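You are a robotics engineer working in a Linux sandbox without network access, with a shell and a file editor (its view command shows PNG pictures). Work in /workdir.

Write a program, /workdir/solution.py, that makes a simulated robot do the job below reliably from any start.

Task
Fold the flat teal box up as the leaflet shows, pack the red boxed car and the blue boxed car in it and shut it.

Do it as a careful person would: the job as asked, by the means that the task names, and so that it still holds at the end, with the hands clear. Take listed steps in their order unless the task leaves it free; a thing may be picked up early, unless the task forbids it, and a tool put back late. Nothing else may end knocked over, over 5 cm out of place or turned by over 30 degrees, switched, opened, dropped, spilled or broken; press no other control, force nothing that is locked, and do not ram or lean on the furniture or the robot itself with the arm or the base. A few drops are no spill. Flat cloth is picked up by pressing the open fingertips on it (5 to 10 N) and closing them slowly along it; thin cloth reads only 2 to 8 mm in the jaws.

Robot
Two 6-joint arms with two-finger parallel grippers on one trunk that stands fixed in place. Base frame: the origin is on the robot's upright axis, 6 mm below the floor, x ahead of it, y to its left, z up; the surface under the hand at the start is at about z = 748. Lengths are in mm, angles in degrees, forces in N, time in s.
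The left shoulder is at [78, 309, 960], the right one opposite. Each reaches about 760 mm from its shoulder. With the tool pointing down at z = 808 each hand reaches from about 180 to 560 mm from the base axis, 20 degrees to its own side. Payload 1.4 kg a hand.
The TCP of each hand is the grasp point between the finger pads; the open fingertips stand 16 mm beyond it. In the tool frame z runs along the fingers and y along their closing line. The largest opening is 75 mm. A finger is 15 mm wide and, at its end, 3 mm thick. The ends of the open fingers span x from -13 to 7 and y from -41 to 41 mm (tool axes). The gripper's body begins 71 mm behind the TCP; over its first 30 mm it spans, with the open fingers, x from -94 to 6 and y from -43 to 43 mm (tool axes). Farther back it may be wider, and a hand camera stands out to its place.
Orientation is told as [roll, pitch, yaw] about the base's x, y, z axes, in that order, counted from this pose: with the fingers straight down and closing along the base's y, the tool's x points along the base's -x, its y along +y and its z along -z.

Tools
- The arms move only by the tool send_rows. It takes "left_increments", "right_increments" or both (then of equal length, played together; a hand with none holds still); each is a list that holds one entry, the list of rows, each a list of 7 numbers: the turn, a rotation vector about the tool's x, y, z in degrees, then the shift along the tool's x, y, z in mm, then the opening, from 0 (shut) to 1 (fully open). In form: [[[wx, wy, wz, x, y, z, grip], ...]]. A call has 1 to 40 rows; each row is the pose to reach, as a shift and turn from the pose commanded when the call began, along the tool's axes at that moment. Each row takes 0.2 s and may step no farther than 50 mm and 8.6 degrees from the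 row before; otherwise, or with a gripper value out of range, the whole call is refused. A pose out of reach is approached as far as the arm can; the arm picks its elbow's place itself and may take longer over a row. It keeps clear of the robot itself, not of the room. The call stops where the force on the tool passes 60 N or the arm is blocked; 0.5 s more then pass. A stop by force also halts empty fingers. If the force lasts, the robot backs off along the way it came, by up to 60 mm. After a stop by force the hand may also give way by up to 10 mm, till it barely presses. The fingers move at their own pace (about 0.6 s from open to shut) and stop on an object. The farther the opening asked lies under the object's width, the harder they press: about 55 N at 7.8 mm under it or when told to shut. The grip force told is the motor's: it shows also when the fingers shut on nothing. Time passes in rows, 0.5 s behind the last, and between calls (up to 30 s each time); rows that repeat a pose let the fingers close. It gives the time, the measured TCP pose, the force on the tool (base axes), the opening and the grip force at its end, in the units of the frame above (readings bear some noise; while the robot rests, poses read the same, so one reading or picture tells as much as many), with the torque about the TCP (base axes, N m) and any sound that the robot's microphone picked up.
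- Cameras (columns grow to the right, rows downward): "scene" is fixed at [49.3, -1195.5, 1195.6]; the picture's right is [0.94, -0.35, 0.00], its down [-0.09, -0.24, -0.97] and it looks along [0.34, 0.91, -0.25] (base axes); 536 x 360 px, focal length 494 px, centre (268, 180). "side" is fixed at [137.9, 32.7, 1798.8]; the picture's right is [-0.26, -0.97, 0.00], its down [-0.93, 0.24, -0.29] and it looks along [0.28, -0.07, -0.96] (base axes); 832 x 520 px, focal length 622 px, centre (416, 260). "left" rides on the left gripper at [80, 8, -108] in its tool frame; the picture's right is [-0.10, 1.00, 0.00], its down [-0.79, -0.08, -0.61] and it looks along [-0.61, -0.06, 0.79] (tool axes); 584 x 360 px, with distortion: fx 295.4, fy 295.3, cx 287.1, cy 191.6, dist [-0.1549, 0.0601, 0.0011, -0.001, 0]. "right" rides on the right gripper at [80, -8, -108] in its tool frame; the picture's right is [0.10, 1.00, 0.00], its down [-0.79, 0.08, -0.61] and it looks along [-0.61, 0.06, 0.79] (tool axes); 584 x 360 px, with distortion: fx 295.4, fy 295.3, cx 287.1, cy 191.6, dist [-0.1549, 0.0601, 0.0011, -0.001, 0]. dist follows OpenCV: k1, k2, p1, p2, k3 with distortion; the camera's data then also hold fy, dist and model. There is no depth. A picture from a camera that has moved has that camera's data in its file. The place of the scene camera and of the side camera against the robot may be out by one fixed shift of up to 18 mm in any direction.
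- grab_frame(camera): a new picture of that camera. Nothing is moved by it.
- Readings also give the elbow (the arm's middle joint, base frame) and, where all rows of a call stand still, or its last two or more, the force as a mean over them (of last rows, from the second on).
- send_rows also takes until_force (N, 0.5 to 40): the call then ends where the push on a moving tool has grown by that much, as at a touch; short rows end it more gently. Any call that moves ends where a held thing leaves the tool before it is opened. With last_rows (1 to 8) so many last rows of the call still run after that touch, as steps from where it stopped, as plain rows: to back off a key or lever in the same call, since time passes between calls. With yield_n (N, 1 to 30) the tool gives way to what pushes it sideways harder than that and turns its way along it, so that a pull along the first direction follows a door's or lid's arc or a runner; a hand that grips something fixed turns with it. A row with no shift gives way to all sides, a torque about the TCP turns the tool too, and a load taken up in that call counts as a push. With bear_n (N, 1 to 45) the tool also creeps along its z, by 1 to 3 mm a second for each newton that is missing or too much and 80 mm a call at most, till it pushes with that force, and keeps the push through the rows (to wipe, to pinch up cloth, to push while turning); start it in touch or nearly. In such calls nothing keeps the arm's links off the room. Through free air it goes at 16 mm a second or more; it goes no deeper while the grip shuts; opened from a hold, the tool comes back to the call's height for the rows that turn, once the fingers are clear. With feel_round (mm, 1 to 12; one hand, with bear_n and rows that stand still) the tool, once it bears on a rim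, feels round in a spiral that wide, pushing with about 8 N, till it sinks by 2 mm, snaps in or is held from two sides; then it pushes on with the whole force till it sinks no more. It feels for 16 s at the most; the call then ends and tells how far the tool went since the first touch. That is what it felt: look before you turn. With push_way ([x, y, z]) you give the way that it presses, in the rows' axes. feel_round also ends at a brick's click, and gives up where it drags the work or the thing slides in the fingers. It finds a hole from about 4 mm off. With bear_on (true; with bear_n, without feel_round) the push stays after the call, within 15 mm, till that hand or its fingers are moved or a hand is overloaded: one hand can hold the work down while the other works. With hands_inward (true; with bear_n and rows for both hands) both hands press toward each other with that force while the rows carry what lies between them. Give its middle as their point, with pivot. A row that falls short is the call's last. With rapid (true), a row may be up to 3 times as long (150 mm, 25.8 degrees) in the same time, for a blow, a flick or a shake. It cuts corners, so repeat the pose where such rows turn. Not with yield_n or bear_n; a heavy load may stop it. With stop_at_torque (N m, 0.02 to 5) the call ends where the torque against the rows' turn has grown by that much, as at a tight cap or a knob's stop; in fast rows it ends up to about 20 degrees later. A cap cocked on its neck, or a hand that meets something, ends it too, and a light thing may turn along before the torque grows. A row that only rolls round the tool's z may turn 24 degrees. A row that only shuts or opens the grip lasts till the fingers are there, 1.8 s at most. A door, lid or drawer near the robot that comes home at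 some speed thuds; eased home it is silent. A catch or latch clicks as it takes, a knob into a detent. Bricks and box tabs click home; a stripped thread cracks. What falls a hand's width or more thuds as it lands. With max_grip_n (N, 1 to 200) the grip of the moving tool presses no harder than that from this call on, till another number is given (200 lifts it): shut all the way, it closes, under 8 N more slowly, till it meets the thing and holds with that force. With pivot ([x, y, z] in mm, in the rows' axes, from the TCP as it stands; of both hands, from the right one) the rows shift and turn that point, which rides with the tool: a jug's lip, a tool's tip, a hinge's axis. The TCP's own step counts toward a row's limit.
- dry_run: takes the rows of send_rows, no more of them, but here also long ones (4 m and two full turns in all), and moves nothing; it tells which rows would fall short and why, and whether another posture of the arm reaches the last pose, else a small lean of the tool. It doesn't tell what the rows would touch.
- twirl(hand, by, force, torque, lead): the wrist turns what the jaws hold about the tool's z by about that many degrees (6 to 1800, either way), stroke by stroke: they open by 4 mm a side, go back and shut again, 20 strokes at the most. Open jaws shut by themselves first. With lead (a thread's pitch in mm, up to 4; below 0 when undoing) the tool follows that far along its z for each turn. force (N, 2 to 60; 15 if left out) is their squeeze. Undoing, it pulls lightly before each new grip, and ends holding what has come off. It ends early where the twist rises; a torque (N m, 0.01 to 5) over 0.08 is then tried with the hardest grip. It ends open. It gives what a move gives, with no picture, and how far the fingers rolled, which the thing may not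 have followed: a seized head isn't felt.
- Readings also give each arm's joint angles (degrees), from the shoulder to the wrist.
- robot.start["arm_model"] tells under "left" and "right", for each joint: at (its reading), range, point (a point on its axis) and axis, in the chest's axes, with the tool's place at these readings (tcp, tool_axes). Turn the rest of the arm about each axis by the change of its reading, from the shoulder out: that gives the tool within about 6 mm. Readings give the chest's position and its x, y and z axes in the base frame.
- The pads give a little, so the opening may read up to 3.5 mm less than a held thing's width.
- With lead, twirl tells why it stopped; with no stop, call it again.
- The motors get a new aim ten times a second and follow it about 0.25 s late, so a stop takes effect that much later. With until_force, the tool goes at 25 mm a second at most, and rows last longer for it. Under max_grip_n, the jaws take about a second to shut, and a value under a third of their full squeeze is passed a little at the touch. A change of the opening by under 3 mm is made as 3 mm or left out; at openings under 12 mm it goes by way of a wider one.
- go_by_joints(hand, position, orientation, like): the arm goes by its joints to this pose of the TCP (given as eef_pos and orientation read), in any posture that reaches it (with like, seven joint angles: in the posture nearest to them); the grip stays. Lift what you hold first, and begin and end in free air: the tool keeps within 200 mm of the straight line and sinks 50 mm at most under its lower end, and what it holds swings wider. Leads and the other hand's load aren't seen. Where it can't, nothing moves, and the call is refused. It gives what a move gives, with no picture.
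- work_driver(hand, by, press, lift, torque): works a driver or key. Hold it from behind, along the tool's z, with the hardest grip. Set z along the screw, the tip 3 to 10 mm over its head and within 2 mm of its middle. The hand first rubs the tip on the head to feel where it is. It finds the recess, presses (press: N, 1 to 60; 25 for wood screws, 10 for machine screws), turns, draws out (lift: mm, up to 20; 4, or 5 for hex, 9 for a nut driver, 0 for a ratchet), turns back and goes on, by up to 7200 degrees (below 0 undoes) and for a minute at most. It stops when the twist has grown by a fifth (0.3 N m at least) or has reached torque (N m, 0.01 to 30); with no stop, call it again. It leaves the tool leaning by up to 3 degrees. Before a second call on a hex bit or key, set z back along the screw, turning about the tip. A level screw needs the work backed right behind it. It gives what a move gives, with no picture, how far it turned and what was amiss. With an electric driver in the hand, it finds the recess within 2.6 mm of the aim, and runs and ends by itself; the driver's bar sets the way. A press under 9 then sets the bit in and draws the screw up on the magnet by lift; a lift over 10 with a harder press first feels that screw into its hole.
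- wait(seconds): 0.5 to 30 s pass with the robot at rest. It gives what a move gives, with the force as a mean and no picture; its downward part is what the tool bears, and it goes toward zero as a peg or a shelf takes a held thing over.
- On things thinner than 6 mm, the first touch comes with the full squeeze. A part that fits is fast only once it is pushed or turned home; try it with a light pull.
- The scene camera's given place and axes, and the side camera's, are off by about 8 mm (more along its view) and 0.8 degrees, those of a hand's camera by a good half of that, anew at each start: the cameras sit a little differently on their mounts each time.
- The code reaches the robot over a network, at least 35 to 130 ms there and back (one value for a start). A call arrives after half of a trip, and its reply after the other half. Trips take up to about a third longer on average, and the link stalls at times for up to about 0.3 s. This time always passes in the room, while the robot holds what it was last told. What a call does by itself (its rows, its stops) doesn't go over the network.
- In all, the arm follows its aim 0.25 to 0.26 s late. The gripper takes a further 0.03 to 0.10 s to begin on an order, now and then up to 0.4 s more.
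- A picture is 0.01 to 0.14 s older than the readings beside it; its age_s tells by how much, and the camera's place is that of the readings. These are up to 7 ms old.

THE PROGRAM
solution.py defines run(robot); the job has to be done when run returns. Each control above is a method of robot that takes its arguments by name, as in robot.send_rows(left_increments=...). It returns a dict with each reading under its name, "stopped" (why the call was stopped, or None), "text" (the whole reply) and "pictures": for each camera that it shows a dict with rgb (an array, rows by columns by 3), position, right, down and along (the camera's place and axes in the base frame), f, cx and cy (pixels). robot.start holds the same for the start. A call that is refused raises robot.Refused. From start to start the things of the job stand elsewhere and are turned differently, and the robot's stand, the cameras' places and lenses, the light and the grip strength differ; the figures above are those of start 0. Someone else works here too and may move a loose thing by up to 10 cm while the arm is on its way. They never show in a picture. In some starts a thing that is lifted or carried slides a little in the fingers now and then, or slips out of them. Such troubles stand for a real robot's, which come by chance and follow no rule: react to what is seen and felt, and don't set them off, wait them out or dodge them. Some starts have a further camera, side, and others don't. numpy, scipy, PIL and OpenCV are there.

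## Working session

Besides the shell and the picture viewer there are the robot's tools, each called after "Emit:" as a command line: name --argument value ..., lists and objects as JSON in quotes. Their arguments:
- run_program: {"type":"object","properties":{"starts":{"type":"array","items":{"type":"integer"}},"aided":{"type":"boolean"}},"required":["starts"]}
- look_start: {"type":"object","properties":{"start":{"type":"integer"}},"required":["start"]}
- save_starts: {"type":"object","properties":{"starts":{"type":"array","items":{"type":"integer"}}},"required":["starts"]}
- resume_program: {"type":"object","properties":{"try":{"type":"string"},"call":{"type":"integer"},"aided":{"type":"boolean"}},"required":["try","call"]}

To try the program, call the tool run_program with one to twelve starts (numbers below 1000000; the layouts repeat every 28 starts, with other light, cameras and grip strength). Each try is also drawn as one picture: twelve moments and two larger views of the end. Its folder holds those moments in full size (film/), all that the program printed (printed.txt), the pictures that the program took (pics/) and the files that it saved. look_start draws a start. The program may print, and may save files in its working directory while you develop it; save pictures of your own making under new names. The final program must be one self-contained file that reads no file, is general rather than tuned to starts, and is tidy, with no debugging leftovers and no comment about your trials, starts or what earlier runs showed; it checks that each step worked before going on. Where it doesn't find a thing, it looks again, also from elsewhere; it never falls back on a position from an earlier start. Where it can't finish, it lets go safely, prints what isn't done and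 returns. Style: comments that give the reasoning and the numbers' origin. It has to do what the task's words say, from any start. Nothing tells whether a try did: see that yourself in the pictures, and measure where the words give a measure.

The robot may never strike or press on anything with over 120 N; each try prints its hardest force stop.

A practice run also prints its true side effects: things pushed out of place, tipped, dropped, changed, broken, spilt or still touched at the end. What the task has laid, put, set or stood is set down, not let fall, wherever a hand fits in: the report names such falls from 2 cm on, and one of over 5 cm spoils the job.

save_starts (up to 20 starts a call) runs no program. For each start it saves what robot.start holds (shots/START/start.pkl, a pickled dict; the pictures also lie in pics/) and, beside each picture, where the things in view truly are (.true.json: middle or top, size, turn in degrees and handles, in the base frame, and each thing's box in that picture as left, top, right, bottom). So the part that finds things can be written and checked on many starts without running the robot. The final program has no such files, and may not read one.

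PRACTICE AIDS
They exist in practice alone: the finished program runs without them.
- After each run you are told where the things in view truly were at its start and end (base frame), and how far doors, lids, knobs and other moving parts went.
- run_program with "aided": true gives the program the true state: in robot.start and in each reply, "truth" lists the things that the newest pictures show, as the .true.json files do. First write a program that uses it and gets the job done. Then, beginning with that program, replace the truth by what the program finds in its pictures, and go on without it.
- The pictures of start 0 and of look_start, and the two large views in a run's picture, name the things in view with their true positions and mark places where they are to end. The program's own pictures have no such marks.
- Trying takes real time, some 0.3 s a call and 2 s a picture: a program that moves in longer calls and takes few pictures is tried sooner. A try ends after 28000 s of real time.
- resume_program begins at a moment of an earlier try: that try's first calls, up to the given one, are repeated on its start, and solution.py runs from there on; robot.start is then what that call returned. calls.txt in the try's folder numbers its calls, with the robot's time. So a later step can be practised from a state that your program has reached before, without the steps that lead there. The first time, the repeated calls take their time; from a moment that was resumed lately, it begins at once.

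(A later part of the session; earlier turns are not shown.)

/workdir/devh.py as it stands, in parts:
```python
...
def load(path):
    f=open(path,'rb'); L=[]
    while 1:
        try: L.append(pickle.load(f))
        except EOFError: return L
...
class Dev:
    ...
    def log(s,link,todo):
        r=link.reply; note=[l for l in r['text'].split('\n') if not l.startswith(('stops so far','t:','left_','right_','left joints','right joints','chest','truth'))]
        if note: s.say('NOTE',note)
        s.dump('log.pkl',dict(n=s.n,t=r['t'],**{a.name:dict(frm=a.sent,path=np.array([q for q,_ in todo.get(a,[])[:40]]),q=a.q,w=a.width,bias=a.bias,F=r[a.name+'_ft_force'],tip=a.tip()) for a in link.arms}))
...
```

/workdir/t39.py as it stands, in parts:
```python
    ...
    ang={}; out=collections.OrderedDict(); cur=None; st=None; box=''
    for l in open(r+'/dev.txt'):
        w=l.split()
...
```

```bash
cd /workdir && cat src/a*.py src/b*.py
```

```text
"""Fold a flat roll-end mailer box, pack two boxed toy cars in it and shut it.

Units are mm, degrees, N and s.  The box frame has its origin on the table
under the middle of the box's floor, u toward the lid, v to the left, z up.

The arms are soft and their readings are degrees off, so the program
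  * calibrates both arms against the flat blank with the hand cameras,
  * follows the box and the angle of each crease with a model of its panels,
  * pushes by adding to each command the joint deflection that the push needs.
"""
import re
from collections import namedtuple
from contextlib import suppress
from itertools import product

import cv2
import numpy as np
from scipy.ndimage import map_coordinates
from scipy.optimize import least_squares
from scipy.spatial.transform import Rotation


class Trouble(Exception):
    """A step did not come out as it should."""


def expect(condition, complaint):
    if not condition:
        raise Trouble(complaint)


# ---------------------------------------------------------------- geometry

U, V, Z = np.eye(3)
NOTHING = np.zeros(3)


def vec(*x):
    return np.array(x, float)


def norm(v):
    return float(np.linalg.norm(v))


def sin(a):
    return np.sin(np.radians(a))


def cos(a):
    return np.cos(np.radians(a))


def atan(y, x):
    return np.degrees(np.arctan2(y, x))


def wrap(a, period=360):
    return (a + period / 2) % period - period / 2


def heading(a):
    """Level unit vector at the angle a from the first axis."""
    return vec(cos(a), sin(a), 0)


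def turn(rotvec):
    return cv2.Rodrigues(np.radians(np.asarray(rotvec, float)))[0]


def rotvec(R):
    return Rotation.from_matrix(R).as_rotvec(degrees=True)


def sweep(a, b, step):
    """Values after a up to b, no farther apart than step."""
    return np.linspace(a, b, int(abs(b - a) / step) + 2)[1:]


def tool(camera, lean=0, toward=0):
    """Tool axes: fingers down, the camera's side at the heading `camera`,
    the wrist leaning by `lean` to the heading `toward`."""
    x = heading(camera)
    return turn(np.cross(Z, heading(toward)) * lean) @ np.array([x, np.cross(-Z, x), -Z]).T


class Frame(namedtuple('Frame', 'origin yaw')):
    """A level frame on the table."""

    @property
    def axes(self):
        return turn(Z * self.yaw)

    def to_base(self, p):
        return self.origin + np.asarray(p, float) @ self.axes.T

    def from_base(self, p):
        return (p - self.origin) @ self.axes


# -------------------------------------------------------------------- arms

Pose = namedtuple('Pose', 'p R opening wrench')
OPEN = 75.0
TIP = 16.0                                  # fingertips beyond the TCP
STIFFNESS = vec(80, 80, 80, 10, 10, 10)     # N m/rad: deflection against force read
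LEAD = 182                                  # a command 200 mm ahead of the tool counts as blocked
# Balls that cover a hand: x, z (tool frame) and radius.
HAND_BALLS = ((-20, -25, 45), (-44, -65, 62), (-44, -130, 42), (-44, -180, 45), (85, -120, 28), (35, -140, 25))
SHELF_EDGE = vec(168, 893)                  # x and z of the robot's own shelf under its shoulders
MID_POSTURE = vec(25, 40, 95, 45, 90, 0)
# Spread of an arm's errors: joint zeros (degrees), joint scales (degrees per
# radian), sag (degrees per N m), and the camera's mount (mm, degrees).
ERROR_SPREAD = vec(1.5, 1.5, 1.5, 4, 2, 4, .5, 1, .5, .5, .5, .2,
                   .001, .08, .1, .4, .6, .1, 4, 4, 4, .4, .4, .4)


def braced(hold, push):
    """The hold, taking up most of the level part of the other hand's push."""
    force = -0.8 * push.wrench[:3] * (1, 1, 0)
    return hold._replace(wrench=hold.wrench + np.r_[force, np.cross(push.p - hold.p, force) * Z])


class Arm:
    """Kinematics, calibration and commanded state of one arm."""

    JOINTS = [0, 1, 3, 4, 5, 6]             # the third reading is a fixed joint
    neighbour = ()                          # the other arm where it parks

    def __init__(self, link, name):
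        self.link, self.name = link, name
        self.sign = 1 if name == 'left' else -1
        start = link.reply
        model, chest = start['arm_model'][name], vec(*start['chest position'])
        self.zero, self.range, points, axes = (
            np.array(model[k], float)[self.JOINTS] for k in ('at', 'range', 'point', 'axis'))
        self.points = points + chest
        self.axes = axes / np.linalg.norm(axes, axis=1, keepdims=True)
        self.tcp = vec(*model['tcp']) + chest
        self.tool_axes = Rotation.from_matrix(np.array(model['tool_axes']).T).as_matrix()
        self.mid_load = self.own_weight(MID_POSTURE)
        self.errors = np.zeros(len(ERROR_SPREAD))
        self.frame = Frame(NOTHING, 0.0)    # the box frame as this arm sees it
        self.q = self.zero
        self.read(start)
        self.bias = np.zeros(6)
        self.rebase(min(OPEN, self.width))

    # Kinematics

    def chain(self, q):
        """TCP, tool axes, and a point and the axis of each joint."""
        R, t, points, axes = np.eye(3), NOTHING, [], []
        for point, axis, angle in zip(self.points, self.axes, q - self.zero):
            points.append(R @ point + t)
            axes.append(R @ axis)
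            R = R @ turn(axis * angle)
            t = points[-1] - R @ point
        return R @ self.tcp + t, R @ self.tool_axes, np.array(points), np.array(axes)

    def jacobian(self, q):
        p, _, points, axes = self.chain(q)
        return np.vstack([np.cross(axes, p - points).T, axes.T])

    def inverse(self, p, R, q=None):
        """Joint angles for a tool pose, and how far they miss it."""
        if q is None:
            swing = atan(*(p - self.points[0])[1::-1])
            roll = self.sign * wrap(atan(R[1, 0], R[0, 0]) - swing - 180)
            q = vec(-self.sign * swing, 35, 90, 50, 90, roll)
        scale = vec(1, 1, 1, 200, 200, 200)  # a radian counts as 200 mm
        for _ in range(60):
            p_now, R_now = self.chain(q)[:2]
            miss = scale * np.r_[p - p_now, np.radians(rotvec(R @ R_now.T))]
            if norm(miss) < 0.03:
                break
            J = scale[:, None] * self.jacobian(q)
            step = np.degrees(np.linalg.solve(J.T @ J + 25 * np.eye(6), J.T @ miss))
            q = q + step * min(1, 20 / abs(step).max())
        return q, norm(miss)

    def margin(self, q):
        return np.minimum(q - self.range[:, 0], self.range[:, 1] - q).min()

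    # Calibration: true joint angles = readings + zero, scale and sag errors

    def own_weight(self, q):
        """Joint torques from rough link masses; only their trend matters."""
        p, R, at, axes = self.chain(q)
        centres = np.array([(at[1] + at[2]) / 2, (at[2] + at[3]) / 2, (at[3] + at[4]) / 2,
                            at[4], p + R @ vec(-40, 0, -85)])
        kg = vec(1, 1, .4, .4, .8)
        moments = [kg[max(j - 1, 0):] @ (centres[max(j - 1, 0):] - at[j]) for j in range(6)]
        return np.sum(axes * np.cross(moments, -9.81e-3 * Z), axis=1)

    def error_terms(self, q):
        return np.array([np.ones(6), np.radians(q - MID_POSTURE), self.own_weight(q) - self.mid_load])

    def offset(self, q):
        return (self.errors[:18].reshape(3, 6) * self.error_terms(q)).sum(0)

    def pose(self):
        """Where the tool truly is."""
        return self.chain(self.q + self.offset(self.q))[:2]

    def mount(self, errors=None):
        """The camera's place and axes in the tool frame."""
        errors = self.errors if errors is None else errors
        axes = turn(Z * (90 + 5.59 * self.sign)) @ turn(U * -37.76)
        return vec(80, 8 * self.sign, -108) + errors[18:21], axes @ turn(errors[21:])

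    def joints_for(self, pose, q=None):
        """Readings at which the tool truly has this pose, and the command
        that also makes it push with the pose's wrench."""
        true, miss = self.inverse(pose.p, pose.R, None if q is None else q + self.offset(q))
        q = true - self.offset(true - self.offset(true))
        J = self.jacobian(q)
        give = J.T @ pose.wrench / 1000 / STIFFNESS
        command = q + self.bias + np.degrees(give) * LEAD / max(LEAD, norm(J[:3] @ give))
        expect(miss < 1 and self.margin(command) > 1, f'the {self.name} hand cannot reach {pose.p.round()}')
        return q, command

    # State

    def read(self, reply):
        self.reading = vec(*reply[self.name + '_eef_pos']), vec(*reply[self.name + '_orientation'])
        R = Rotation.from_euler('xyz', self.reading[1], degrees=True).as_matrix() @ tool(180)
        # The pose is told more finely than the joint angles are.
        self.q = self.inverse(self.reading[0], R, vec(*reply[self.name + '_joint angles'])[self.JOINTS])[0]
        self.width, self.squeeze = reply[self.name + '_grip_width'], reply[self.name + '_finger_force']

    def rebase(self, opening):
        """The robot now commands the measured pose."""
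        self.sent = self.q
        self.aim = Pose(*self.pose(), opening, np.zeros(6))

    def recalibrate(self, errors):
        self.errors = errors
        q = self.sent - self.bias
        self.aim = Pose(*self.chain(q + self.offset(q))[:2], self.aim.opening, np.zeros(6))

    def trim(self):
        """In free air, take part of the gap between command and reading into
        later commands; the rest is joint friction, which changes sides."""
        self.bias = self.bias + 0.4 * (self.sent - self.q - self.bias)

    # Poses and moves in the box frame

    @staticmethod
    def fingertip(R, gap, side):
        """From the TCP to the point between the fingertips, or to the tip of
        the finger that lies toward `side`."""
        return R @ vec(0, 0 if side is None else np.sign(R[:, 1] @ side) * (gap / 2 + 1), TIP)

    def at(self, point, R, gap=0, side=None, force=NOTHING, opening=None):
        """Pose with a fingertip at `point` that pushes with `force`.  The jaws
        are `gap` apart; a smaller `opening` makes them squeeze."""
        axes = self.frame.axes
        lever, force = axes @ self.fingertip(R, gap, side), axes @ force
        return Pose(self.frame.to_base(point) - lever, axes @ R,
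                    gap if opening is None else opening, np.r_[force, np.cross(lever, force)])

    def tip(self, side=None):
        p, R = self.pose()
        return self.frame.from_base(p) + self.fingertip(self.frame.axes.T @ R, self.width, side)

    def go(self, *poses, **how):
        self.link.move({self: poses}, **how)

    def travel(self, pose, rest=1):
        self.link.travel({self: pose}, rest)

    def jaws(self, opening, grip=None, rest=0):
        self.go(self.aim._replace(opening=opening), grip=grip, rest=rest)

    def shove(self, point, way, R, force, limit, gap, side, holds=()):
        """Push a fingertip to a point, harder along `way` while it lags, up to
        `limit` N.  Returns the force that it took; the arm gives 5 mm per N.
        `holds` has the arm and pose of a hand that keeps the box from sliding."""
        for _ in range(5):
            push = self.at(point, R, gap, side, way * force)
            self.link.move({self: [push], **{arm: [braced(hold, push)] for arm, hold in holds}}, step=6, rest=1)
            lag, before = (point - self.tip(side)) @ way, force
            DEV.note(f'shove {force:.1f} lag {lag:.1f} {point}', self, side)  #dev
            force = min(limit, force + np.clip(lag / 5, -1, 2))
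            if force < before + 0.5:
                break
        return force

    def balls(self, q):
        """Centres and radii of balls that cover the hand and the forearm."""
        p, R, joints, _ = self.chain(q)
        return ([(p + R @ vec(x, 0, z), radius) for x, z, radius in HAND_BALLS]
                + [(centre, 40) for centre in np.linspace(joints[2], joints[3], 6)])

    def can_reach(self, *poses, elbow=5):
        """With room to spare in the joints, the elbow bent, and clear of the shelf and the parked arm."""
        def clear(centre, radius):
            return (norm(np.maximum(centre[::2] - SHELF_EDGE, 0)) > radius + 8
                    and all(norm(centre - c) > radius + r + 50 for c, r in self.neighbour))

        try:
            return all(self.margin(q) > 5 and q[2] > elbow and all(clear(*ball) for ball in self.balls(q))
                       for pose in poses for q in self.joints_for(pose))
        except Trouble:
            return False


class Link:
    """Turns poses into rows, and keeps track of what the robot was told."""

    def __init__(self, robot):
        self.robot, self.reply = robot, robot.start
        self.arms = Arm(self, 'left'), Arm(self, 'right')
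        self.clicks = 0

    def call(self, control, **arguments):
        try:
            self.reply = getattr(self.robot, control)(**arguments)
        except self.robot.Refused as refusal:
            raise Trouble(f'{control} was refused: {refusal}') from None
        self.clicks += sum(sounds.count('click') for sounds in re.findall('heard:.*', self.reply['text']))
        for arm in self.arms:
            arm.read(self.reply)

    def wait(self, seconds):
        self.call('wait', seconds=seconds)

    def picture(self, arm):
        return self.robot.grab_frame(camera=arm.name)['pictures'][arm.name]

    def move(self, ways, step=30, swing=7, rest=0, **how):
        """Straight lines through the poses of each arm, in step with each
        other.  A row spans `step` mm, `swing` degrees and 2.5 N at most."""
        paths = {arm: [arm.aim] for arm in ways}
        for k in range(max(map(len, ways.values()))):
            legs = {arm: (paths[arm][-1], way[min(k, len(way) - 1)]) for arm, way in ways.items()}
            rows = max(max(norm(b.p - a.p) / step, norm(rotvec(a.R.T @ b.R)) / swing,
                           norm((b.wrench - a.wrench)[:3]) / 2.5, 1) for a, b in legs.values())
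            for arm, (a, b) in legs.items():
                paths[arm] += [Pose(a.p + t * (b.p - a.p), a.R @ turn(t * rotvec(a.R.T @ b.R)),
                                    a.opening + t * (b.opening - a.opening),
                                    a.wrench + t * (b.wrench - a.wrench))
                               for t in np.linspace(0, 1, int(np.ceil(rows - 1e-6)) + 1)[1:]]
        commands = {}
        for arm, path in paths.items():
            q, commands[arm] = arm.q, []
            for pose in path[1:]:
                q, command = arm.joints_for(pose, q)
                commands[arm].append((command, pose.opening))
        self.play(commands, rest, **how)
        for arm, path in paths.items():
            arm.aim = path[-1]

    def travel(self, goals, rest=1, **how):
        """A long move through free air.  It is straight in the joints, so the
        wrist never has to roll through its stop."""
        self.play({arm: [(arm.joints_for(pose)[1], pose.opening)] for arm, pose in goals.items()}, rest, **how)
        for arm, pose in goals.items():
            arm.aim = pose

    @staticmethod
    def spaced(commands):
        """The joint commands, with more between those too far apart for a row."""
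        rows = {arm: [(arm.sent, None)] for arm in commands}
        for step in zip(*commands.values()):
            rates = [arm.jacobian(q) @ (end - rows[arm][-1][0]) for arm, (end, _) in zip(rows, step)
                     for q in np.linspace(rows[arm][-1][0], end, 3)]
            count = 1 + int(max(max(norm(np.radians(r[:3])) / 33, norm(r[3:]) / 7.3) for r in rates))
            for arm, (end, opening) in zip(rows, step):
                rows[arm] += [(q, opening) for q in np.linspace(rows[arm][-1][0], end, count + 1)[1:]]
        return {arm: rows[arm][1:] for arm in rows}

    def play(self, commands, rest=0, grip=None):
        """Send joint commands as rows, 40 to a call."""
        todo = self.spaced({arm: rows + rows[-1:] * rest for arm, rows in commands.items()})
        options, stops = {} if grip is None else {'max_grip_n': grip}, 0
        while any(todo.values()):
            self.call('send_rows', **options, **{
                arm.name + '_increments': [self.increments(arm, rows[:40])] for arm, rows in todo.items()})
            DEV.log(self, todo)  #dev
            stop = re.search('.*commanded pose is now the measured|.*out of reach.*', self.reply['text'])
            if not stop:
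                for arm, rows in todo.items():
                    arm.sent, todo[arm] = rows[:40][-1][0], rows[40:]
                continue
            why, row = stop[0], re.search(r'row (\d+)', stop[0])
            for arm in todo if 'out of reach' in why else self.arms:
                arm.rebase(arm.aim.opening)
            # A row that the robot itself misses by next to nothing is tried again.
            stops += 1
            expect(stops < 4 and row and 'short by 0.0 mm' in why, why)
            for arm, rows in todo.items():
                self.resync(arm)
                todo[arm] = rows[min(int(row[1]), len(rows)) - 1:]
            todo = self.spaced(todo)

    @staticmethod
    def increments(arm, rows):
        p0, R0 = arm.chain(arm.sent)[:2]
        poses = [(arm.chain(q), np.clip(opening / OPEN, 0, 1)) for q, opening in rows]
        return [np.r_[rotvec(R0.T @ R), R0.T @ (p - p0), grip].tolist() for (p, R, _, _), grip in poses]

    def resync(self, arm):
        """Rows are relative, so a call that is cut short leaves the commanded pose
        in doubt.  An absolute move to where the hand is makes it known again."""
        q = arm.q
        self.call('go_by_joints', hand=arm.name, position=arm.reading[0].tolist(),
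                  orientation=arm.reading[1].tolist(), like=list(self.reply[arm.name + '_joint angles']))
        arm.rebase(arm.aim.opening)
        arm.sent = q
```

```bash
cd /workdir && ls runs/087_start25 | head -30; sed -n 18,40p runs/087_start25/calls.txt | cut -c1-400; echo; sed -n 28,40p runs/087_start16/calls.txt | cut -c1-400; cat w_all.py; ls *.py
```

```text
calls.txt
dev.txt
film
film.png
log.pkl
looks.pkl
pics
printed.txt
solution.py
start.pkl
state_1.pkl
state_10.pkl
state_2.pkl
state_3.pkl
state_4.pkl
state_5.pkl
state_6.pkl
state_7.pkl
state_8.pkl
state_9.pkl
18 23.4 s grab_frame
19 25.7 s send_rows
20 57.8 s send_rows
21 58.0 s grab_frame
22 60.2 s send_rows
23 63.6 s send_rows
24 64.6 s send_rows
25 69.5 s send_rows
26 71.1 s send_rows
27 72.4 s send_rows
28 74.1 s send_rows
29 76.4 s send_rows
30 79.2 s send_rows
31 79.3 s grab_frame
32 81.7 s send_rows
33 85.4 s send_rows
34 86.4 s send_rows
35 89.7 s send_rows
36 91.3 s send_rows
37 92.6 s send_rows
38 94.2 s send_rows
39 96.8 s send_rows
40 97.8 s send_rows

28 64.0 s send_rows
29 66.2 s send_rows
30 69.5 s send_rows
31 69.7 s grab_frame
32 72.1 s send_rows
33 75.0 s send_rows
34 76.0 s send_rows
35 82.4 s send_rows
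36 84.5 s send_rows
37 85.7 s send_rows
38 87.3 s send_rows
39 89.8 s send_rows
40 90.8 s send_rows
import sys; sys.path.insert(0,'/workdir')
import box,traceback,glob
from box import *
from devh import *
box.ATTEMPTS=5; box.print=lambda *a:0
def run(robot):
    k0=0
    if robot.start['t']>1:
        f=[f for f in sorted(glob.glob('/workdir/runs/*/state_*.pkl')) if f[14:17]>='073']
        key=[*robot.start['left_eef_pos'],*robot.start['right_eef_pos']]
        f=min(f[::-1],key=lambda f:round(norm(np.concatenate([a.reading[0] for a in pickle.load(open(f,'rb'))[0].arms])-key),2))
        job=DEV.restore(robot,f); k0=int(f[f.rindex('_')+1:-4]); DEV.say('FROM',f)
    else: job=Job(Counted(robot))
    DEV.dump('start.pkl',load(f[:f.rindex('/')]+'/start.pkl')[0] if k0 else {k:v for k,v in robot.start.items() if k!='pictures'})
    for k in range(k0,len(STEPS)):
        if k>k0: DEV.save(job,k)
        if not job.attempt(STEPS[k][1]): print('FAILED',k); return
    DEV.say('DONE')
avg.py
bites.py
box.py
build.py
cal1.py
cal2.py
cal3.py
cal4.py
core.py
devh.py
dry.py
dry2.py
e1.py
e2.py
e3.py
e4.py
ed.py
final.py
flex.py
gaps.py
geo.py
lay.py
ld.py
lg.py
lg2.py
lib0.py
m2.py
mont.py
plan1.py
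rall.py
rc.py
rect.py
rl.py
s2.py
s3.py
solution.py
srch.py
st2.py
st3.py
st4.py
st5.py
st6.py
steps.py
t1.py
t10.py
t11.py
t12.py
t13.py
t14.py
t15.py
t16.py
t17.py
t18.py
t19.py
t2.py
t20.py
t21.py
t22.py
t23.py
t24.py
t25.py
t26.py
t3.py
t30.py
t31.py
t32.py
t33.py
t34.py
t35.py
t36.py
t37.py
t38.py
t39.py
t4.py
t40.py
t5.py
t6.py
t7.py
t8.py
t9.py
tab.py
tips.py
vis0.py
vt.py
w_all.py
w_bite.py
w_front.py
w_shut.py
wx.py
```

```bash
cd /workdir && for d in runs/08[0-7]*; do grep -H -E "gripped|crack|set (red|blue)" $d/dev.txt 2>/dev/null | sed 's/runs\///; s/\/dev.txt//' | cut -c1-120; done | awk '{print}' | grep -E "087|086|085|crack" | sed 's/<.*//' | head -150
```

```text
081_start16:23 45s NOTE ['heard: crack']
081_start16:38 71s NOTE ['heard: crack']
087_start16:23 56s gripped red [192.   0.  -0.] [465.8 131.7 745.6] 36.0 g5 
087_start16:26 61s set red [-0.7 -0.9  4.5] [485.2 214.2 744.5] 36.0 g5  
087_start16:33 75s gripped blue [125.   0.   0.] [ 335.  -293.9  742.9] 38.8 g4  
087_start16:36 84s NOTE ['heard: crack']
087_start16:36 84s set blue [-0.9 -0.6  2.4] [ 249.1 -258.6  742.4] 34.1 g6  
087_start16:344 694s gripped red [180.   0.  -0.] [-105.3  213.6    8.4] 35.6 g5  WT81
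087_start16:348 704s set red [-1.  -1.4  6.6] [-3.2 28.6 12.8] 35.6 g5  
087_start16:358 721s gripped blue [270.   0.  -0.] [ 258.5 -197.8    8.2] 32.9 g6  
087_start16:362 732s set blue [0.9 1.6 4.6] [ 33.3 -31.6  11.9] 32.9 g6  
087_start19:23 62s gripped blue [172.   0.   0.] [ 303.6 -114.1  750.6] 38.2 g8 
087_start19:26 70s set blue [2.1 1.  3.7] [ 252.2 -257.   748.8] 38.2 g8  
087_start19:76 168s gripped red [225.   0.  -0.] [ 74.2 379.1   6.7] 38.4 g4 
087_start19:79 174s set red [1.5 2.3 2. ] [153.6 217.4   6. ] 38.4 g4  
087_start19:325 666s gripped red [180.   0.  -0.] [-109.2  210.9    8.2] 38.2 g7 
087_start19:329 676s set red [-0.4 -1.1  6.9] [-3.1 29.1 13.6] 38.2 g7  
087_start19:339 694s gripped blue [270.   0.  -0.] [ 257.1 -200.     8.3] 38.2 g7  
087_start19:343 704s set blue [ 1.  -0.5  3.4] [ 35.8 -33.6  10.3] 38.2 g7  
087_start2:23 62s gripped blue [190. -14.  -8.] [ 270.8 -127.4  740.3] 37.8 g7 
087_start2:92 192s gripped red [192.   0.   0.] [ 34.4 374.9   7.4] 35.7 g4  
087_start2:95 198s set red [ 0.4 -0.2  1.6] [152.4 214.9   5.6] 35.7 g4  
087_start2:524 1017s gripped red [180.   0.  -0.] [-103.4  213.     7.2] 35.6 g4  WT81
087_start2:528 1028s set red [ 0.3 -1.6  5. ] [-2.4 29.5 11.6] 35.6 g4  
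087_start2:538 1046s gripped blue [270.   0.  -0.] [ 251.1 -202.2    7.9] 35.7 g6  
087_start2:542 1056s set blue [1.7 2.  4.2] [ 33.  -34.2  10.8] 35.6 g6  
087_start20:23 62s gripped red [92.  0.  0.] [453.5 242.4 748.3] 36.5 g7 
087_start20:26 69s set red [ 2.  -2.6  4.1] [488.1 212.4 747.6] 36.5 g7  
087_start20:33 82s gripped blue [162.   0.   0.] [ 419.4 -184.2  748.7] 36.5 g9  
087_start20:36 90s set blue [1.8 1.9 8.3] [ 251.8 -256.1  751.8] 36.5 g9  
087_start20:324 682s gripped red [178.   0.  -0.] [-102.2  215.     6.7] 36.5 g10  WT82
087_start20:328 692s set red [-0.1 -2.   4.4] [-2.2 29.1 10.9] 36.5 g10  
087_start20:338 709s gripped blue [270.   0.  -0.] [ 256.6 -194.     7.6] 36.5 g9  
087_start20:342 720s set blue [0.3 0.1 3.2] [ 33.9 -31.7  10.5] 36.5 g9  
087_start21:23 62s gripped blue [145.  10.  13.] [ 564.8 -130.5  747.3] 36.5 g7 
087_start21:26 73s set blue [6.6 7.4 5.1] [ 256.8 -250.2  748.3] 33.8 g5  
087_start21:89 188s gripped red [238.   0.  -0.] [-15.1 281.1   7.1] 33.4 g9  
087_start21:92 194s set red [ 0.2 -0.9  1.5] [152.2 214.2   5.5] 33.4 g8  
087_start21:330 669s gripped red [180.   0.  -0.] [-105.2  211.9    7.4] 33.8 g7 
087_start21:334 679s set red [ 0.4 -1.3  5.7] [-2.7 29.7 11.9] 33.8 g6  
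087_start21:346 698s gripped blue [268.   0.  -0.] [ 230.  -178.7    9.4] 33.8 g7  
087_start21:350 708s set blue [0.8 1.4 4. ] [ 31.4 -31.   11.9] 33.8 g6  
087_start22:23 58s gripped red [95.  0.  0.] [274.2 193.2 756.1] 33.6 g8 
087_start22:26 65s set red [ 0.1 -1.9  2.1] [486.2 213.2 755.2] 33.6 g8  
087_start22:70 144s gripped blue [168.  -7.  -4.] [ -61.6 -225.3    9.2] 34.6 g6  
087_start22:73 151s set blue [0.1 1.2 4.1] [ -82.3 -255.5    8.1] 34.0 g3  
087_start22:307 627s gripped red [182.   0.  -0.] [-101.6  215.5    8.6] 33.6 g9 
087_start22:311 637s set red [ 1.  -0.8  8.3] [-2.8 30.6 14.7] 33.6 g8  
087_start22:321 654s gripped blue [270.   0.  -0.] [ 256.6 -193.9    7.8] 33.6 g8  
087_start22:325 665s set blue [1.3 1.3 4.6] [ 32.  -31.5  11. ] 33.6 g9  
087_start23:23 63s gripped blue [198.   0.   0.] [ 388.4 -174.4  744.2] 38.5 g7 
087_start23:26 70s set blue [0.8 0.4 3.3] [ 250.8 -257.6  744. ] 38.5 g6  
087_start23:76 177s gripped red [202.   0.  -0.] [ 15.2 305.8   7.1] 38.5 g6 
087_start23:79 184s set red [1.6 0.1 1.9] [153.6 215.2   5.9] 38.5 g6  
087_start23:349 726s gripped red [180.   0.  -0.] [-108.9  213.1    7.1] 38.5 g6  WT81
087_start23:353 736s set red [ 1.3 -1.2  4.3] [-2.3 30.7 10.7] 38.5 g6  
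087_start23:363 754s gripped blue [268.   0.  -0.] [ 263.6 -181.3    6.5] 38.5 g6  
087_start23:367 765s set blue [1.  1.5 4.1] [ 33.1 -28.1  11.1] 38.5 g6  
087_start24:23 58s gripped red [198.   0.  -0.] [328.8 240.6 749.6] 38.1 g7 
087_start24:26 64s set red [ 0.9 -1.1  1.2] [486.9 213.9 747.1] 38.1 g7  
087_start24:38 86s gripped blue [240.   0.  -0.] [ 347.8 -291.5  750.2] 38.1 g6  
087_start24:41 91s set blue [0.8 0.1 3.2] [ 250.8 -257.9  749.2] 38.1 g7  
087_start24:328 707s gripped red [180.   0.  -0.] [-102.9  212.9    8.4] 38.1 g7  WT83
087_start24:332 718s set red [-0.1 -1.3  7.6] [-2.8 29.4 14.1] 38.1 g7  
087_start24:342 736s gripped blue [268.   0.  -0.] [ 257.2 -201.6    8.2] 38.1 g7  
087_start24:346 747s set blue [-0.5  0.6  4.7] [ 32.7 -33.5  11.8] 38.1 g7  
087_start25:23 64s gripped red [132.   0.   0.] [284.6 383.6 745.2] 34.0 g6 
087_start25:26 71s set red [-0.1  2.7  2.3] [485.8 217.7 743.6] 34.0 g6  
087_start25:33 85s NOTE ['heard: crack']
087_start25:33 85s gripped blue [260.   0.  -0.] [ 368.4 -143.4  745.7] 30.0 g14  
087_start25:36 91s set blue [2.2 2.4 4.6] [ 252.3 -255.6  745.8] 28.9 g6  
087_start25:325 686s gripped red [180.   0.  -0.] [-109.   214.     7.6] 33.1 g7  
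087_start25:329 697s set red [-0.4  0.   7. ] [-4.2 29.5 13.6] 33.1 g7  
087_start25:339 716s gripped blue [270.   0.  -0.] [ 260.4 -189.9    6.8] 25.6 g4  
087_start25:343 726s set blue [-0.1  0.5  2.5] [ 34.7 -32.9   9.4] 25.8 g5  
087_start26:23 62s gripped red [128.   0.   0.] [450.7 209.5 751.7] 37.6 g7 
087_start26:26 68s set red [ 1.8 -2.8  1.7] [487.9 212.3 750.4] 37.6 g7  
087_start26:33 81s gripped blue [212.   0.  -0.] [ 443.  -271.5  753.3] 37.6 g7  
087_start26:36 87s set blue [3.3 1.8 5.6] [ 253.3 -256.2  754.2] 37.6 g8  
087_start26:324 674s gripped red [180.   0.  -0.] [-102.7  211.5    9.1] 37.6 g7 
087_start26:328 684s set red [ 0.4 -1.8  7.7] [-2.2 29.5 14.1] 37.6 g6 
087_start26:338 702s gripped blue [268.   0.  -0.] [ 255.9 -190.9    7.8] 37.6 g7  
087_start26:342 713s set blue [-0.2  0.9  2.9] [ 31.4 -29.6  10.2] 37.6 g6  
087_start27:23 62s gripped red [220.   0.  -0.] [474.8 203.7 751.8] 33.7 g10 
087_start27:26 67s set red [ 1.6 -2.   4.1] [487.8 213.  751.6] 33.7 g10  
087_start27:33 80s gripped blue [248.   0.  -0.] [ 363.9 -227.6  750.4] 33.9 g7  
087_start27:36 86s set blue [1.6 0.7 4.2] [ 251.6 -257.3  751.6] 33.9 g7  
087_start27:345 692s gripped red [178.   8.  -3.] [-17.9 207.9   7.6] 34.4 g7  
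087_start27:349 702s set red [ 0.8 -2.1  7.6] [-1.6 29.9 14.2] 34.4 g7  
087_start27:359 719s gripped blue [270.   0.  -0.] [ 252.2 -200.5    8.1] 33.9 g7  
087_start27:363 729s set blue [ 0.7 -0.2  5. ] [ 31.4 -35.4  12.2] 33.9 g7  
087_start7:23 64s gripped red [240.   0.  -0.] [398.3 186.1 740.3] 37.8 g7 
087_start7:26 70s set red [ 1.6 -2.5  3.5] [487.6 212.5 738.9] 37.8 g6  
087_start7:33 83s gripped blue [162.   0.   0.] [ 299.  -204.2  739.7] 37.5 g7  
087_start7:36 90s set blue [-0.3  1.2  2.8] [ 249.7 -256.8  738.2] 37.8 g5  
087_start7:365 772s gripped red [180.   0.  -0.] [-102.   212.6    7.7] 37.5 g7 
087_start7:369 783s set red [ 0.6 -0.2  6.4] [-3.5 30.4 12.8] 37.8 g7  
087_start7:379 801s gripped blue [268.   0.  -0.] [ 247.2 -201.2    6.9] 37.5 g7  
087_start7:383 812s set blue [-0.6  0.4  3.8] [ 30.9 -32.1  10.3] 37.5 g6  
```

```bash
cd /workdir && cat devh.py; grep -n CAR_GRIP src_bak_0*/h*.py
```

```text
"""development hooks: logging, truth, checkpoints"""
import pickle, numpy as np
from lib0 import SHORT
np.set_printoptions(precision=1,suppress=True,linewidth=170)
LONG={v:k for k,v in {'LS':'left wall','RS':'right wall','LFE':'left front ear','RFE':'right front ear','LBE':'left back ear','RBE':'right back ear','FW':'front wall','WT':'wall top','IW':'inner wall','BW':'back wall','LID':'lid','LW':'left wing','RW':'right wing','FL':'flap'}.items()}
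def load(path):
    f=open(path,'rb'); L=[]
    while 1:
        try: L.append(pickle.load(f))
        except EOFError: return L
class Counted:
    def __init__(s,r): s._r=r; s.start=r.start; s.Refused=r.Refused; DEV.take(r.start)
    def __getattr__(s,k):
        f=getattr(s._r,k)
        def g(**a):
            DEV.n+=1; r=f(**a); DEV.take(r); return r
        return g
class Dev:
    n=0; t=0; tips=[]; ang={}; seen={}; box=None; cars=[]; truth=[]; verbose=True; dry=False
    def take(s,r):
        s.t=r.get('t',s.t); s.truth=r.get('truth',[]); cars=[]
        for t in s.truth:
            n=t['name']
            if n=='flat teal box': s.box=[*t['centre'],(t['yaw']+270)%360-180,t['tilt']]
            elif n[14:] in SHORT: s.ang[SHORT[n[14:]]]=t['now']
            elif n=='boxed car': cars.append(t)
        s.cars=cars
    def dump(s,name,x):
        if not s.dry:
            with open(name,'ab') as f: pickle.dump(x,f)
    def say(s,*a):
        if not s.dry:
            with open('dev.txt','a') as f: print(f'{s.n} {s.t:.0f}s',*a,file=f)
    def log(s,link,todo):
        r=link.reply; note=[l for l in r['text'].split('\n') if not l.startswith(('stops so far','t:','left_','right_','left joints','right joints','chest','truth'))]
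        if note: s.say('NOTE',note)
        s.dump('log.pkl',dict(n=s.n,t=r['t'],**{a.name:dict(frm=a.sent,path=np.array([q for q,_ in todo.get(a,[])[:40]]),q=a.q,w=a.width,bias=a.bias,F=r[a.name+'_ft_force'],tip=a.tip()) for a in link.arms}))
    def note(s,tag,arm=None,side=None):
        ch=' '.join(f'{k}{v:.0f}' for k,v in sorted(s.ang.items()) if abs(v-s.seen.get(k,0))>1.5 and not s.seen.update({k:v}))
        b=s.box and ' '.join(f'{x:.0f}' for x in s.box)
        s.say(tag,*([arm.tip(side),arm.width,f'g{arm.squeeze:.0f}'] if arm else []),'' if b==s.seen.get('box') else f'<{b}>',ch); s.seen['box']=b
    off=None
    def rel(s,frame):
        "frame error against the truth, in the box's axes, less the calibration's own shift"
        from box import Frame,vec,wrap
        if not s.box or s.off is None: return ''
        t=Frame(s.off.to_base(vec(*s.box[:3])),s.box[3]+s.off.yaw); return np.r_[t.from_base(frame.origin),wrap(frame.yaw-t.yaw)]
    def anchor(s,job):
        from box import Frame,vec,turn,Z
        if not s.box: return
        y=job.frame.yaw-s.box[3]; s.off=Frame(job.frame.origin-turn(Z*y)@vec(*s.box[:3]),y); s.say('anchor',job.frame.origin-s.box[:3],round(y,1))
        for c in job.cars: s.car(job,[],c)
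    def keep(s,job,view,**k):
        a=view.arm; s.dump('looks.pkl',dict(n=s.n,h=a.name,c=view.lens,q=view.q,arms=[(b.q,b.width,b.errors) for b in job.arms],frame=tuple(job.frame),angles=dict(job.angles),unsure=dict(job.unsure),ang=dict(s.ang),box=s.box,cars=s.cars,**k))
    def look(s,job,view,fit,tag):
        s.keep(job,view,tag=tag,fit=(fit.angles,fit.axes,fit.origin))
        if tag=='survey': return
        d=np.sqrt(np.diag(fit.covariance))[6:]
        s.say(tag,view.arm.name[0],f'{fit.share:.2f}/{fit.found}',s.rel(fit.frame),*[f"{LONG[k]}{'?' if k in job.unsure else ''}{a:.0f}/{s.ang.get(LONG[k],0):.0f}~{e:.1f}" for (k,a),e in zip(fit.angles.items(),d) if k in LONG and (k in job.unsure or s.ang and abs(a-s.ang.get(LONG[k],0))>4)])
    def tips_seen(s,job,arm,side,tag=''):
        "both fingertips in the box frame as the camera tells them, against the readings"
        from box import View,UNCALIBRATED,vec,turn
        if s.dry: return
        v=View(arm,job.link.picture(arm)); ang={k:s.ang.get(n,0) for k,n in LONG.items()}
        f=v.fit(arm.frame,ang,UNCALIBRATED,reaches=(16,12,8,5,2.5,2.5)); p,R=arm.pose()
        s.keep(job,v,tag='tips')
        s.note(f"{tag} {f.share:.2f}/{f.found} seen {(p+arm.fingertip(R,arm.width,arm.frame.axes@side)-f.origin)@f.axes} {(p+arm.fingertip(R,arm.width,-arm.frame.axes@side)-f.origin)@f.axes} read {arm.tip(-side)} F{job.link.reply[arm.name+'_ft_force']} g{job.link.reply[arm.name+'_finger_force']}",arm,side)
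    def trouble(s,e):
        import traceback
        s.note('TROUBLE '+str(e)+' '+' '.join(f'{f.name}:{f.lineno}' for f in traceback.extract_tb(e.__traceback__)[1:] if f.name not in ('expect','go','move','play')))
    def views(s,job):
        from box import vec,tool
        for arm,vp in ((job.left,(325,60,75,-10,75,260)),(job.left,(325,60,115,10,115,240)),(job.right,(325,-60,156,10,156,240))):
            try: arm.travel(job.viewpoint(arm,*vp)); s.peek(job,arm); job.park(arm)
            except Exception as e: s.say('view',e)
    def peek(s,job,arm):
        from box import View
        if not s.dry: s.keep(job,View(arm,job.link.picture(arm)),tag='peek')
    def car(s,job,views,colour):
        from box import wrap,vec
        c=job.cars[colour]; e=''
        if views: s.keep(job,views[-1],tag='car',colour=colour,car=tuple(c))
        if s.cars and s.off is not None:
            t=min(s.cars,key=lambda t:np.linalg.norm(t['centre']-c.place)); e=np.r_[(c.place-s.off.to_base(t['centre']))[:2],wrap(c.yaw-t['yaw']-s.off.yaw,180)]
        s.say('car',colour,c.place,f'{c.yaw:.0f} score {c.score:.2f} err',e)
    def save(s,job,name):
        if s.dry: return
        l=job.link; r,rep=l.robot,l.reply; l.robot=l.reply=None
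        pickle.dump((job,s.n,s.ang,s.off),open(f'state_{name}.pkl','wb')); l.robot,l.reply=r,rep; s.say('SAVED',name)
    def restore(s,robot,path):
        job,s.n,ang,s.off=pickle.load(open(path,'rb')); s.ang.update(ang); job.link.robot=Counted(robot); job.link.reply=robot.start; job.link.__dict__.setdefault("clicks",0); return job
DEV=Dev()
src_bak_072/h_move.py:7:CAR_GRIP = 9                                # N: holds a carton without denting it
src_bak_072/h_move.py:142:        arm.jaws(0, grip=CAR_GRIP, rest=2)
src_bak_073/h_move.py:7:CAR_GRIP = 9                                # N: holds a carton without denting it
src_bak_073/h_move.py:170:        arm.jaws(0, grip=CAR_GRIP, rest=2)
src_bak_081/h_move.py:8:CAR_GRIP = 9                                # N: holds a carton without denting it
src_bak_081/h_move.py:193:        arm.jaws(0, grip=CAR_GRIP, rest=2)
```

```bash
cd /workdir && cat > t41.py <<'E'
import sys
from devh import *
for r,a,b in (('087_start16',30,38),('087_start25',30,38),('081_start16',20,42),('087_start21',20,28)):
    print(r)
    for l in load(f'runs/{r}/log.pkl'):
        if a<=l['n']<=b: print(l['n'],l['t'],*[ (h[0],len(l[h]['path']),l[h]['w'],l[h]['F'],l[h]['tip']) for h in ('left','right') if len(l[h]['path'])])
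E
python t41.py; grep -h -E "gripped|crack" runs/081_start16/dev.txt | cut -c1-100; for d in runs/0[6-8]*; do grep -H crack $d/dev.txt; done 2>/dev/null
```

```text
087_start16
30 69.5 ('r', 14, 75.0, [1.0, 0.7, 0.2], array([ 338.3, -294.8,  809.8]))
32 72.1 ('r', 7, 66.0, [-1.1, 0.0, 3.0], array([ 335.8, -294.2,  744.3]))
33 75.0 ('r', 3, 38.8, [0.1, 0.2, 0.6], array([ 335. , -293.9,  742.9]))
34 76.0 ('r', 2, 38.8, [0.5, -0.5, -1.7], array([ 334.1, -293.1,  751.9]))
35 82.4 ('r', 29, 38.8, [2.2, -0.1, -0.9], array([ 248.4, -259. ,  753.9]))
36 84.5 ('r', 5, 34.1, [-1.2, -0.3, 4.1], array([ 249.1, -258.6,  742.4]))
37 85.7 ('r', 2, 45.9, [-0.6, 0.4, -0.6], array([ 249. , -258.6,  742.4]))
38 87.3 ('r', 5, 45.9, [-1.1, -1.2, -3.9], array([ 248.5, -259.6,  809. ]))
087_start25
30 79.2 ('r', 11, 75.0, [-1.7, -1.4, 0.5], array([ 366.1, -146.9,  808. ]))
32 81.7 ('r', 7, 65.9, [0.6, 1.0, 0.3], array([ 369.2, -143.4,  747.2]))
33 85.4 ('r', 3, 30.0, [2.0, 0.5, 3.7], array([ 368.4, -143.4,  745.7]))
34 86.4 ('r', 2, 28.9, [-0.8, 0.2, -2.4], array([ 366.4, -145.1,  750.6]))
35 89.7 ('r', 13, 28.9, [1.6, 1.5, -1.2], array([ 249.5, -255.8,  755.5]))
36 91.3 ('r', 5, 28.9, [0.1, 1.0, 5.4], array([ 252.3, -255.6,  745.8]))
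37 92.6 ('r', 2, 40.9, [0.0, 2.1, 1.2], array([ 252.5, -256. ,  745.8]))
38 94.2 ('r', 5, 40.9, [-0.2, 0.3, -3.7], array([ 250.2, -258.4,  810.2]))
081_start16
20 39.4 ('l', 12, 75.0, [-1.3, 0.2, -1.2], array([468.4, 134.1, 805.4]))
22 41.5 ('l', 7, 65.7, [-0.5, 0.5, 1.5], array([465.5, 131.5, 749.2]))
23 44.7 ('l', 3, 33.5, [-0.2, 0.4, 0.8], array([464.4, 132.1, 746.2]))
24 45.7 ('l', 2, 33.5, [1.6, -0.2, -2.2], array([462.8, 133.3, 748.3]))
25 47.9 ('l', 8, 33.5, [2.6, -1.3, -1.4], array([482.5, 216.1, 751.2]))
26 49.4 ('l', 5, 33.5, [-3.9, 0.4, 0.9], array([486.1, 214.7, 745.5]))
27 50.4 ('l', 2, 45.6, [-2.9, 0.8, 1.4], array([486.4, 214.7, 746.6]))
28 52.0 ('l', 5, 45.6, [-1.7, 0.5, -0.8], array([484.9, 215.3, 806.6]))
29 54.2 ('l', 8, 74.4, [6.1, -0.8, 1.4], array([315.8, 267.1, 939.6]))
30 55.8 ('r', 5, 75.0, [-2.6, -1.2, -1.1], array([ 396.2, -210.1,  888.5]))
32 59.0 ('r', 12, 75.0, [2.0, 0.3, 0.5], array([ 325.6, -249.7,  913.4]))
34 61.7 ('r', 9, 75.0, [3.0, 2.3, 0.8], array([ 315.8, -264.4,  939.5]))
35 64.9 ('r', 13, 75.0, [-0.1, 0.4, 1.4], array([ 336.3, -291.6,  807.4]))
37 67.1 ('r', 7, 66.3, [0.3, -0.5, 0.0], array([ 334.8, -292.7,  747.9]))
38 70.8 ('r', 3, 33.5, [-0.1, 0.7, 0.5], array([ 333.9, -292.6,  746. ]))
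39 71.8 ('r', 2, 33.5, [-4.1, 1.9, -1.0], array([ 331.4, -293.7,  753.2]))
40 77.8 ('r', 27, 33.5, [2.1, 0.2, -1.6], array([ 248.3, -258.7,  755.3]))
41 79.3 ('r', 5, 33.5, [-1.5, -0.3, 10.4], array([ 250.7, -257.4,  746.6]))
42 80.5 ('r', 2, 45.6, [0.4, -0.9, 4.0], array([ 250.7, -257.2,  746.6]))
087_start21
20 57.1 ('r', 13, 74.9, [-3.5, -1.5, -0.3], array([ 573.1, -133.2,  814. ]))
22 59.3 ('r', 7, 66.1, [-7.4, -2.8, 1.1], array([ 564.5, -130.6,  749.7]))
23 62.5 ('r', 3, 36.5, [-0.3, 0.0, 0.5], array([ 564.8, -130.5,  747.3]))
24 63.5 ('r', 2, 36.5, [-2.3, 0.0, -2.8], array([ 560.5, -131.7,  748.8]))
25 71.0 ('r', 32, 33.8, [1.8, 0.9, -0.1], array([ 255.7, -250.2,  758.1]))
26 72.6 ('r', 5, 33.8, [0.3, 0.7, 7.3], array([ 256.8, -250.2,  748.3]))
27 73.7 ('r', 2, 46.0, [-0.2, 0.2, 1.3], array([ 251.8, -254.1,  746.6]))
28 75.3 ('r', 5, 46.0, [-0.6, 0.5, -2.8], array([ 247.9, -256.1,  812.6]))
23 45s NOTE ['heard: crack']
23 45s gripped red [192.   0.  -0.] [464.4 132.1 746.2] 33.5 g6 <316 -48 736 -14 0> 
38 71s NOTE ['heard: crack']
38 71s gripped blue [132.   0.   0.] [ 333.9 -292.6  746. ] 33.5 g7  
338 667s gripped red [180.   8.  -1.] [-84.3 264.1   7.4] 33.2 g6  WT80
352 695s gripped blue [265.   0.  -0.] [ 259.  -194.9    8.3] 30.7 g6  
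runs/081_start16/dev.txt:23 45s NOTE ['heard: crack']
runs/081_start16/dev.txt:38 71s NOTE ['heard: crack']
runs/087_start16/dev.txt:36 84s NOTE ['heard: crack']
runs/087_start25/dev.txt:33 85s NOTE ['heard: crack']
```

```bash
cd /workdir && for d in runs/07[0-9]* runs/08[0-6]*; do grep -H -E "gripped" $d/dev.txt 2>/dev/null | sed 's/runs\///; s/\/dev.txt//; s/\[[^]]*\]//g; s/<.*//' | awk '{printf "%s %s %s %s | ", (NR==1?$1:""), $4, $5, $6} END{if(NR)print ""}'; done
```

```text
072_start102:310 red 35.0 g12 |  blue 35.5 g12 | 
073_start1:23 red 34.1 g6 |  blue 33.9 g9 |  red 33.2 g10 |  blue 34.1 g5 | 
073_start3:23 blue 33.9 g9 |  red 33.5 g10 |  red 33.5 g11 |  blue 33.5 g9 | 
073_start4:23 blue 37.6 g12 | 
073_start5:23 red 38.3 g11 |  blue 38.3 g12 | 
073_start7:23 red 37.5 g7 |  blue 37.5 g8 |  red 37.5 g13 |  blue 37.3 g12 | 
073_start8:23 blue 33.1 g6 |  red 31.7 g6 |  red 31.3 g13 |  blue 33.1 g9 | 
073_start9:23 red 32.9 g6 |  blue 32.9 g6 |  red 32.9 g5 | 
074_start7:23 red 37.5 g13 |  blue 37.5 g11 | 
080_start5:394 red 38.3 g12 |  blue 38.3 g11 | 
081_start10:23 blue 36.5 g8 |  red 36.5 g8 |  red 36.7 g7 |  blue 36.5 g8 | 
081_start11:23 blue 37.2 g11 |  blue 37.5 g8 |  red 37.2 g12 |  red 37.4 g10 |  blue 37.4 g11 | 
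081_start12:23 red 33.8 g9 |  blue 33.8 g9 |  red 33.8 g10 |  blue 34.1 g7 | 
081_start13:23 red 33.8 g6 |  blue 33.1 g12 |  red 0.0 g0 |  red 33.5 g8 |  blue 32.4 g11 | 
081_start16:23 red 33.5 g6 |  blue 33.5 g7 |  red 33.2 g6 |  blue 30.7 g6 | 
081_start17:23 red 32.8 g9 |  blue 32.8 g10 |  red 32.2 g9 |  blue 32.5 g9 | 
081_start18:23 red 35.2 g12 |  blue 35.2 g12 |  red 35.2 g12 |  blue 36.0 g6 | 
081_start19:23 blue 0.0 g7 | 
081_start2:23 blue 37.5 g11 |  red 35.1 g12 |  red 35.1 g12 |  blue 35.1 g13 | 
081_start4:23 blue 37.6 g12 |  red 37.6 g8 |  red 37.6 g11 |  blue 37.6 g11 | 
081_start7:23 red 37.5 g11 |  blue 37.3 g12 | 
081_start8:23 blue 32.0 g10 |  red 31.7 g7 | 
```

```bash
cd /workdir && cat > w_grip.py <<'E'
import re
def run(robot):
    hand='left' if robot.start['left_eef_pos'][2]<800 else 'right'
    t=[robot.start['t']]
    def jaws(w,n=2,**k):
        r=robot.send_rows(**{hand+'_increments':[[[0,0,0,0,0,0,w/75]]*n]},**k)
        dt=r['t']-t[0]; t[0]=r['t']
        note=[l for l in r['text'].split('\n') if not l.startswith(('stops so far','t:','left_','right_','left joints','right joints','chest','truth'))]
        return f"{r[hand+'_grip_width']}/{r[hand+'_finger_force']}/{dt:.1f}s{note or ''}"
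    for L in (1,2,3,4):
        print('L',L,*[(jaws(60,grip=0) if 0 else jaws(60)) and jaws(0,1,max_grip_n=L) for _ in range(6)])
    jaws(50); jaws(50,max_grip_n=200)
    for w in range(78,58,-1):
        jaws(46); s=jaws(w/2,3); print(w/2,s)
        if 'crack' in s: break
E
cp w_grip.py solution.py
```

```text
(no output)
```

Emit:
resume_program --try "087_start16" --call 22

```text
start 16: the program ran to its end; ended at 206 s after 90 calls; force stops 0; side effects: boxed car broken; picture: runs/088_start16/film.png
truly, at the start (base frame, mm): flat teal box middle [316.0, -48.0, 736.0], turned -104.0 degrees; boxed car middle [474.0, 129.0, 747.0], turned -169.0 degrees; flat teal box inside top [318.0, -48.0, 737.0], turned -104.0 degrees; boxed car middle [332.0, -304.0, 747.0], turned 126.0 degrees; flat teal box right back ear middle [380.0, -164.0, 736.0], turned to 0.0 degrees (shut 90.0, open 0.0); flat teal box right side middle [293.0, -143.0, 736.0], turned to 0.0 degrees (shut 90.0, open 0.0); square mast middle [415.0, 353.0, 821.0], turned -94.0 degrees; flat teal box right lid wing middle [469.0, -176.0, 736.0], turned to 0.0 degrees (shut 90.0, open 0.0); flat teal box back wall middle [404.0, -69.0, 736.0], turned to -0.0 degrees (shut 90.0, open 0.0); block battery middle [278.0, 402.0, 745.0], turned -94.0 degrees; flat teal box right front ear middle [203.0, -121.0, 736.0], turned to -0.0 degrees (shut 90.0, open 0.0); knurled top nut middle [273.0, 477.0, 746.0], turned 176.0 degrees; flat teal box lid middle [487.0, -90.0, 736.0], turned to -0.0 degrees (shut 90.0, open 0.0); battery cover middle [273.0, 322.0, 747.0], turned -94.0 degrees; flat teal box front wall middle [228.0, -27.0, 736.0], turned to -0.0 degrees (shut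 90.0, open 0.0); white lamp pod middle [275.0, 568.0, 746.0], turned -94.0 degrees
truly, at the end (base frame, mm): flat teal box middle [316.0, -48.0, 736.0], turned -104.0 degrees; boxed car middle [483.0, 130.0, 747.0], turned -169.0 degrees; flat teal box inside top [318.0, -48.0, 737.0], turned -104.0 degrees; boxed car middle [332.0, -304.0, 747.0], turned 126.0 degrees; flat teal box left back ear middle [427.0, 26.0, 736.0], turned to 0.0 degrees (shut 90.0, open 0.0); flat teal box left lid wing middle [511.0, -5.0, 736.0], turned to 0.0 degrees (shut 90.0, open 0.0); flat teal box left side middle [339.0, 47.0, 736.0], turned to 0.0 degrees (shut 90.0, open 0.0); flat teal box back wall middle [404.0, -69.0, 736.0], turned to -0.0 degrees (shut 90.0, open 0.0); flat teal box lid middle [487.0, -90.0, 736.0], turned to -0.0 degrees (shut 90.0, open 0.0); flat teal box left front ear middle [249.0, 69.0, 736.0], turned to -0.0 degrees (shut 90.0, open 0.0); square mast middle [415.0, 353.0, 821.0], turned -94.0 degrees; flat teal box right back ear middle [380.0, -164.0, 736.0], turned to 0.0 degrees (shut 90.0, open 0.0); flat teal box lid flap middle [566.0, -109.0, 736.0], turned to 0.0 degrees (shut 90.0, open 0.0); flat teal box right side middle [293.0, -143.0, 736.0], turned to 0.0 degrees (shut 90.0, open 0.0); battery cover middle [273.0, 322.0, 747.0], turned -94.0 degrees; flat teal box front wall middle [228.0, -27.0, 736.0], turned to -0.0 degrees (shut 90.0, open 0.0)
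truly, parts that move: flat teal box right back ear turns from 90 (shut) to 0 (open) degrees: 0 at the start, 0 to 0 on the way, 0 at the end; flat teal box right side turns from 90 (shut) to 0 (open) degrees: 0 at the start, 0 to 0 on the way, 0 at the end; flat teal box right lid wing turns from 90 (shut) to 0 (open) degrees: 0 at the start, 0 to 0 on the way, 0 at the end; flat teal box back wall turns from 90 (shut) to 0 (open) degrees: -0 at the start, -0 to -0 on the way, -0 at the end; flat teal box right front ear turns from 90 (shut) to 0 (open) degrees: -0 at the start, -0 to -0 on the way, -0 at the end; flat teal box lid turns from 90 (shut) to 0 (open) degrees: -0 at the start, -0 to -0 on the way, -0 at the end; flat teal box front wall turns from 90 (shut) to 0 (open) degrees: -0 at the start, -0 to -0 on the way, -0 at the end; flat teal box left front ear turns from 90 (shut) to 0 (open) degrees: -0 at the start, -0 to -0 on the way, -0 at the end
L 1 38.1/2.6/2.2s 38.4/1.3/2.2s 37.2/4.9/2.1s 37.2/4.5/2.3s 37.2/5.1/2.3s 36.9/4.3/2.4s
L 2 36.6/4.6/2.4s 35.6/5.3/2.4s 36.3/2.8/2.3s 31.6/14.9/2.9s['heard: crack'] 24.5/17.4/3.5s 23.9/5.1/3.2s
L 3 23.9/5.3/3.1s 24.2/2.8/3.2s 23.9/4.4/3.2s 23.9/5.5/3.2s 23.9/5.5/3.2s 22.6/3.6/3.5s
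L 4 22.0/3.9/3.8s 22.0/5.8/3.4s 22.0/5.9/3.4s 20.5/4.4/3.9s 19.5/5.1/3.9s 18.9/5.8/3.9s
39.0 38.8/0.0/1.3s
38.5 38.8/0.0/1.4s
38.0 37.8/0.1/1.4s
37.5 37.8/0.0/1.2s
37.0 36.9/0.1/1.2s
36.5 36.9/0.1/1.3s
36.0 35.6/0.1/1.3s
35.5 35.6/0.1/1.4s
35.0 34.7/0.1/1.4s
34.5 34.7/0.1/1.6s
34.0 33.8/0.0/1.1s
33.5 33.8/0.1/1.3s
33.0 32.9/0.1/1.4s
32.5 32.9/0.0/1.4s
32.0 31.9/0.1/1.4s
31.5 31.9/0.0/1.4s
31.0 30.7/0.1/1.3s
30.5 30.7/0.1/1.3s
30.0 29.8/0.1/1.3s
29.5 29.8/0.1/1.4s
```

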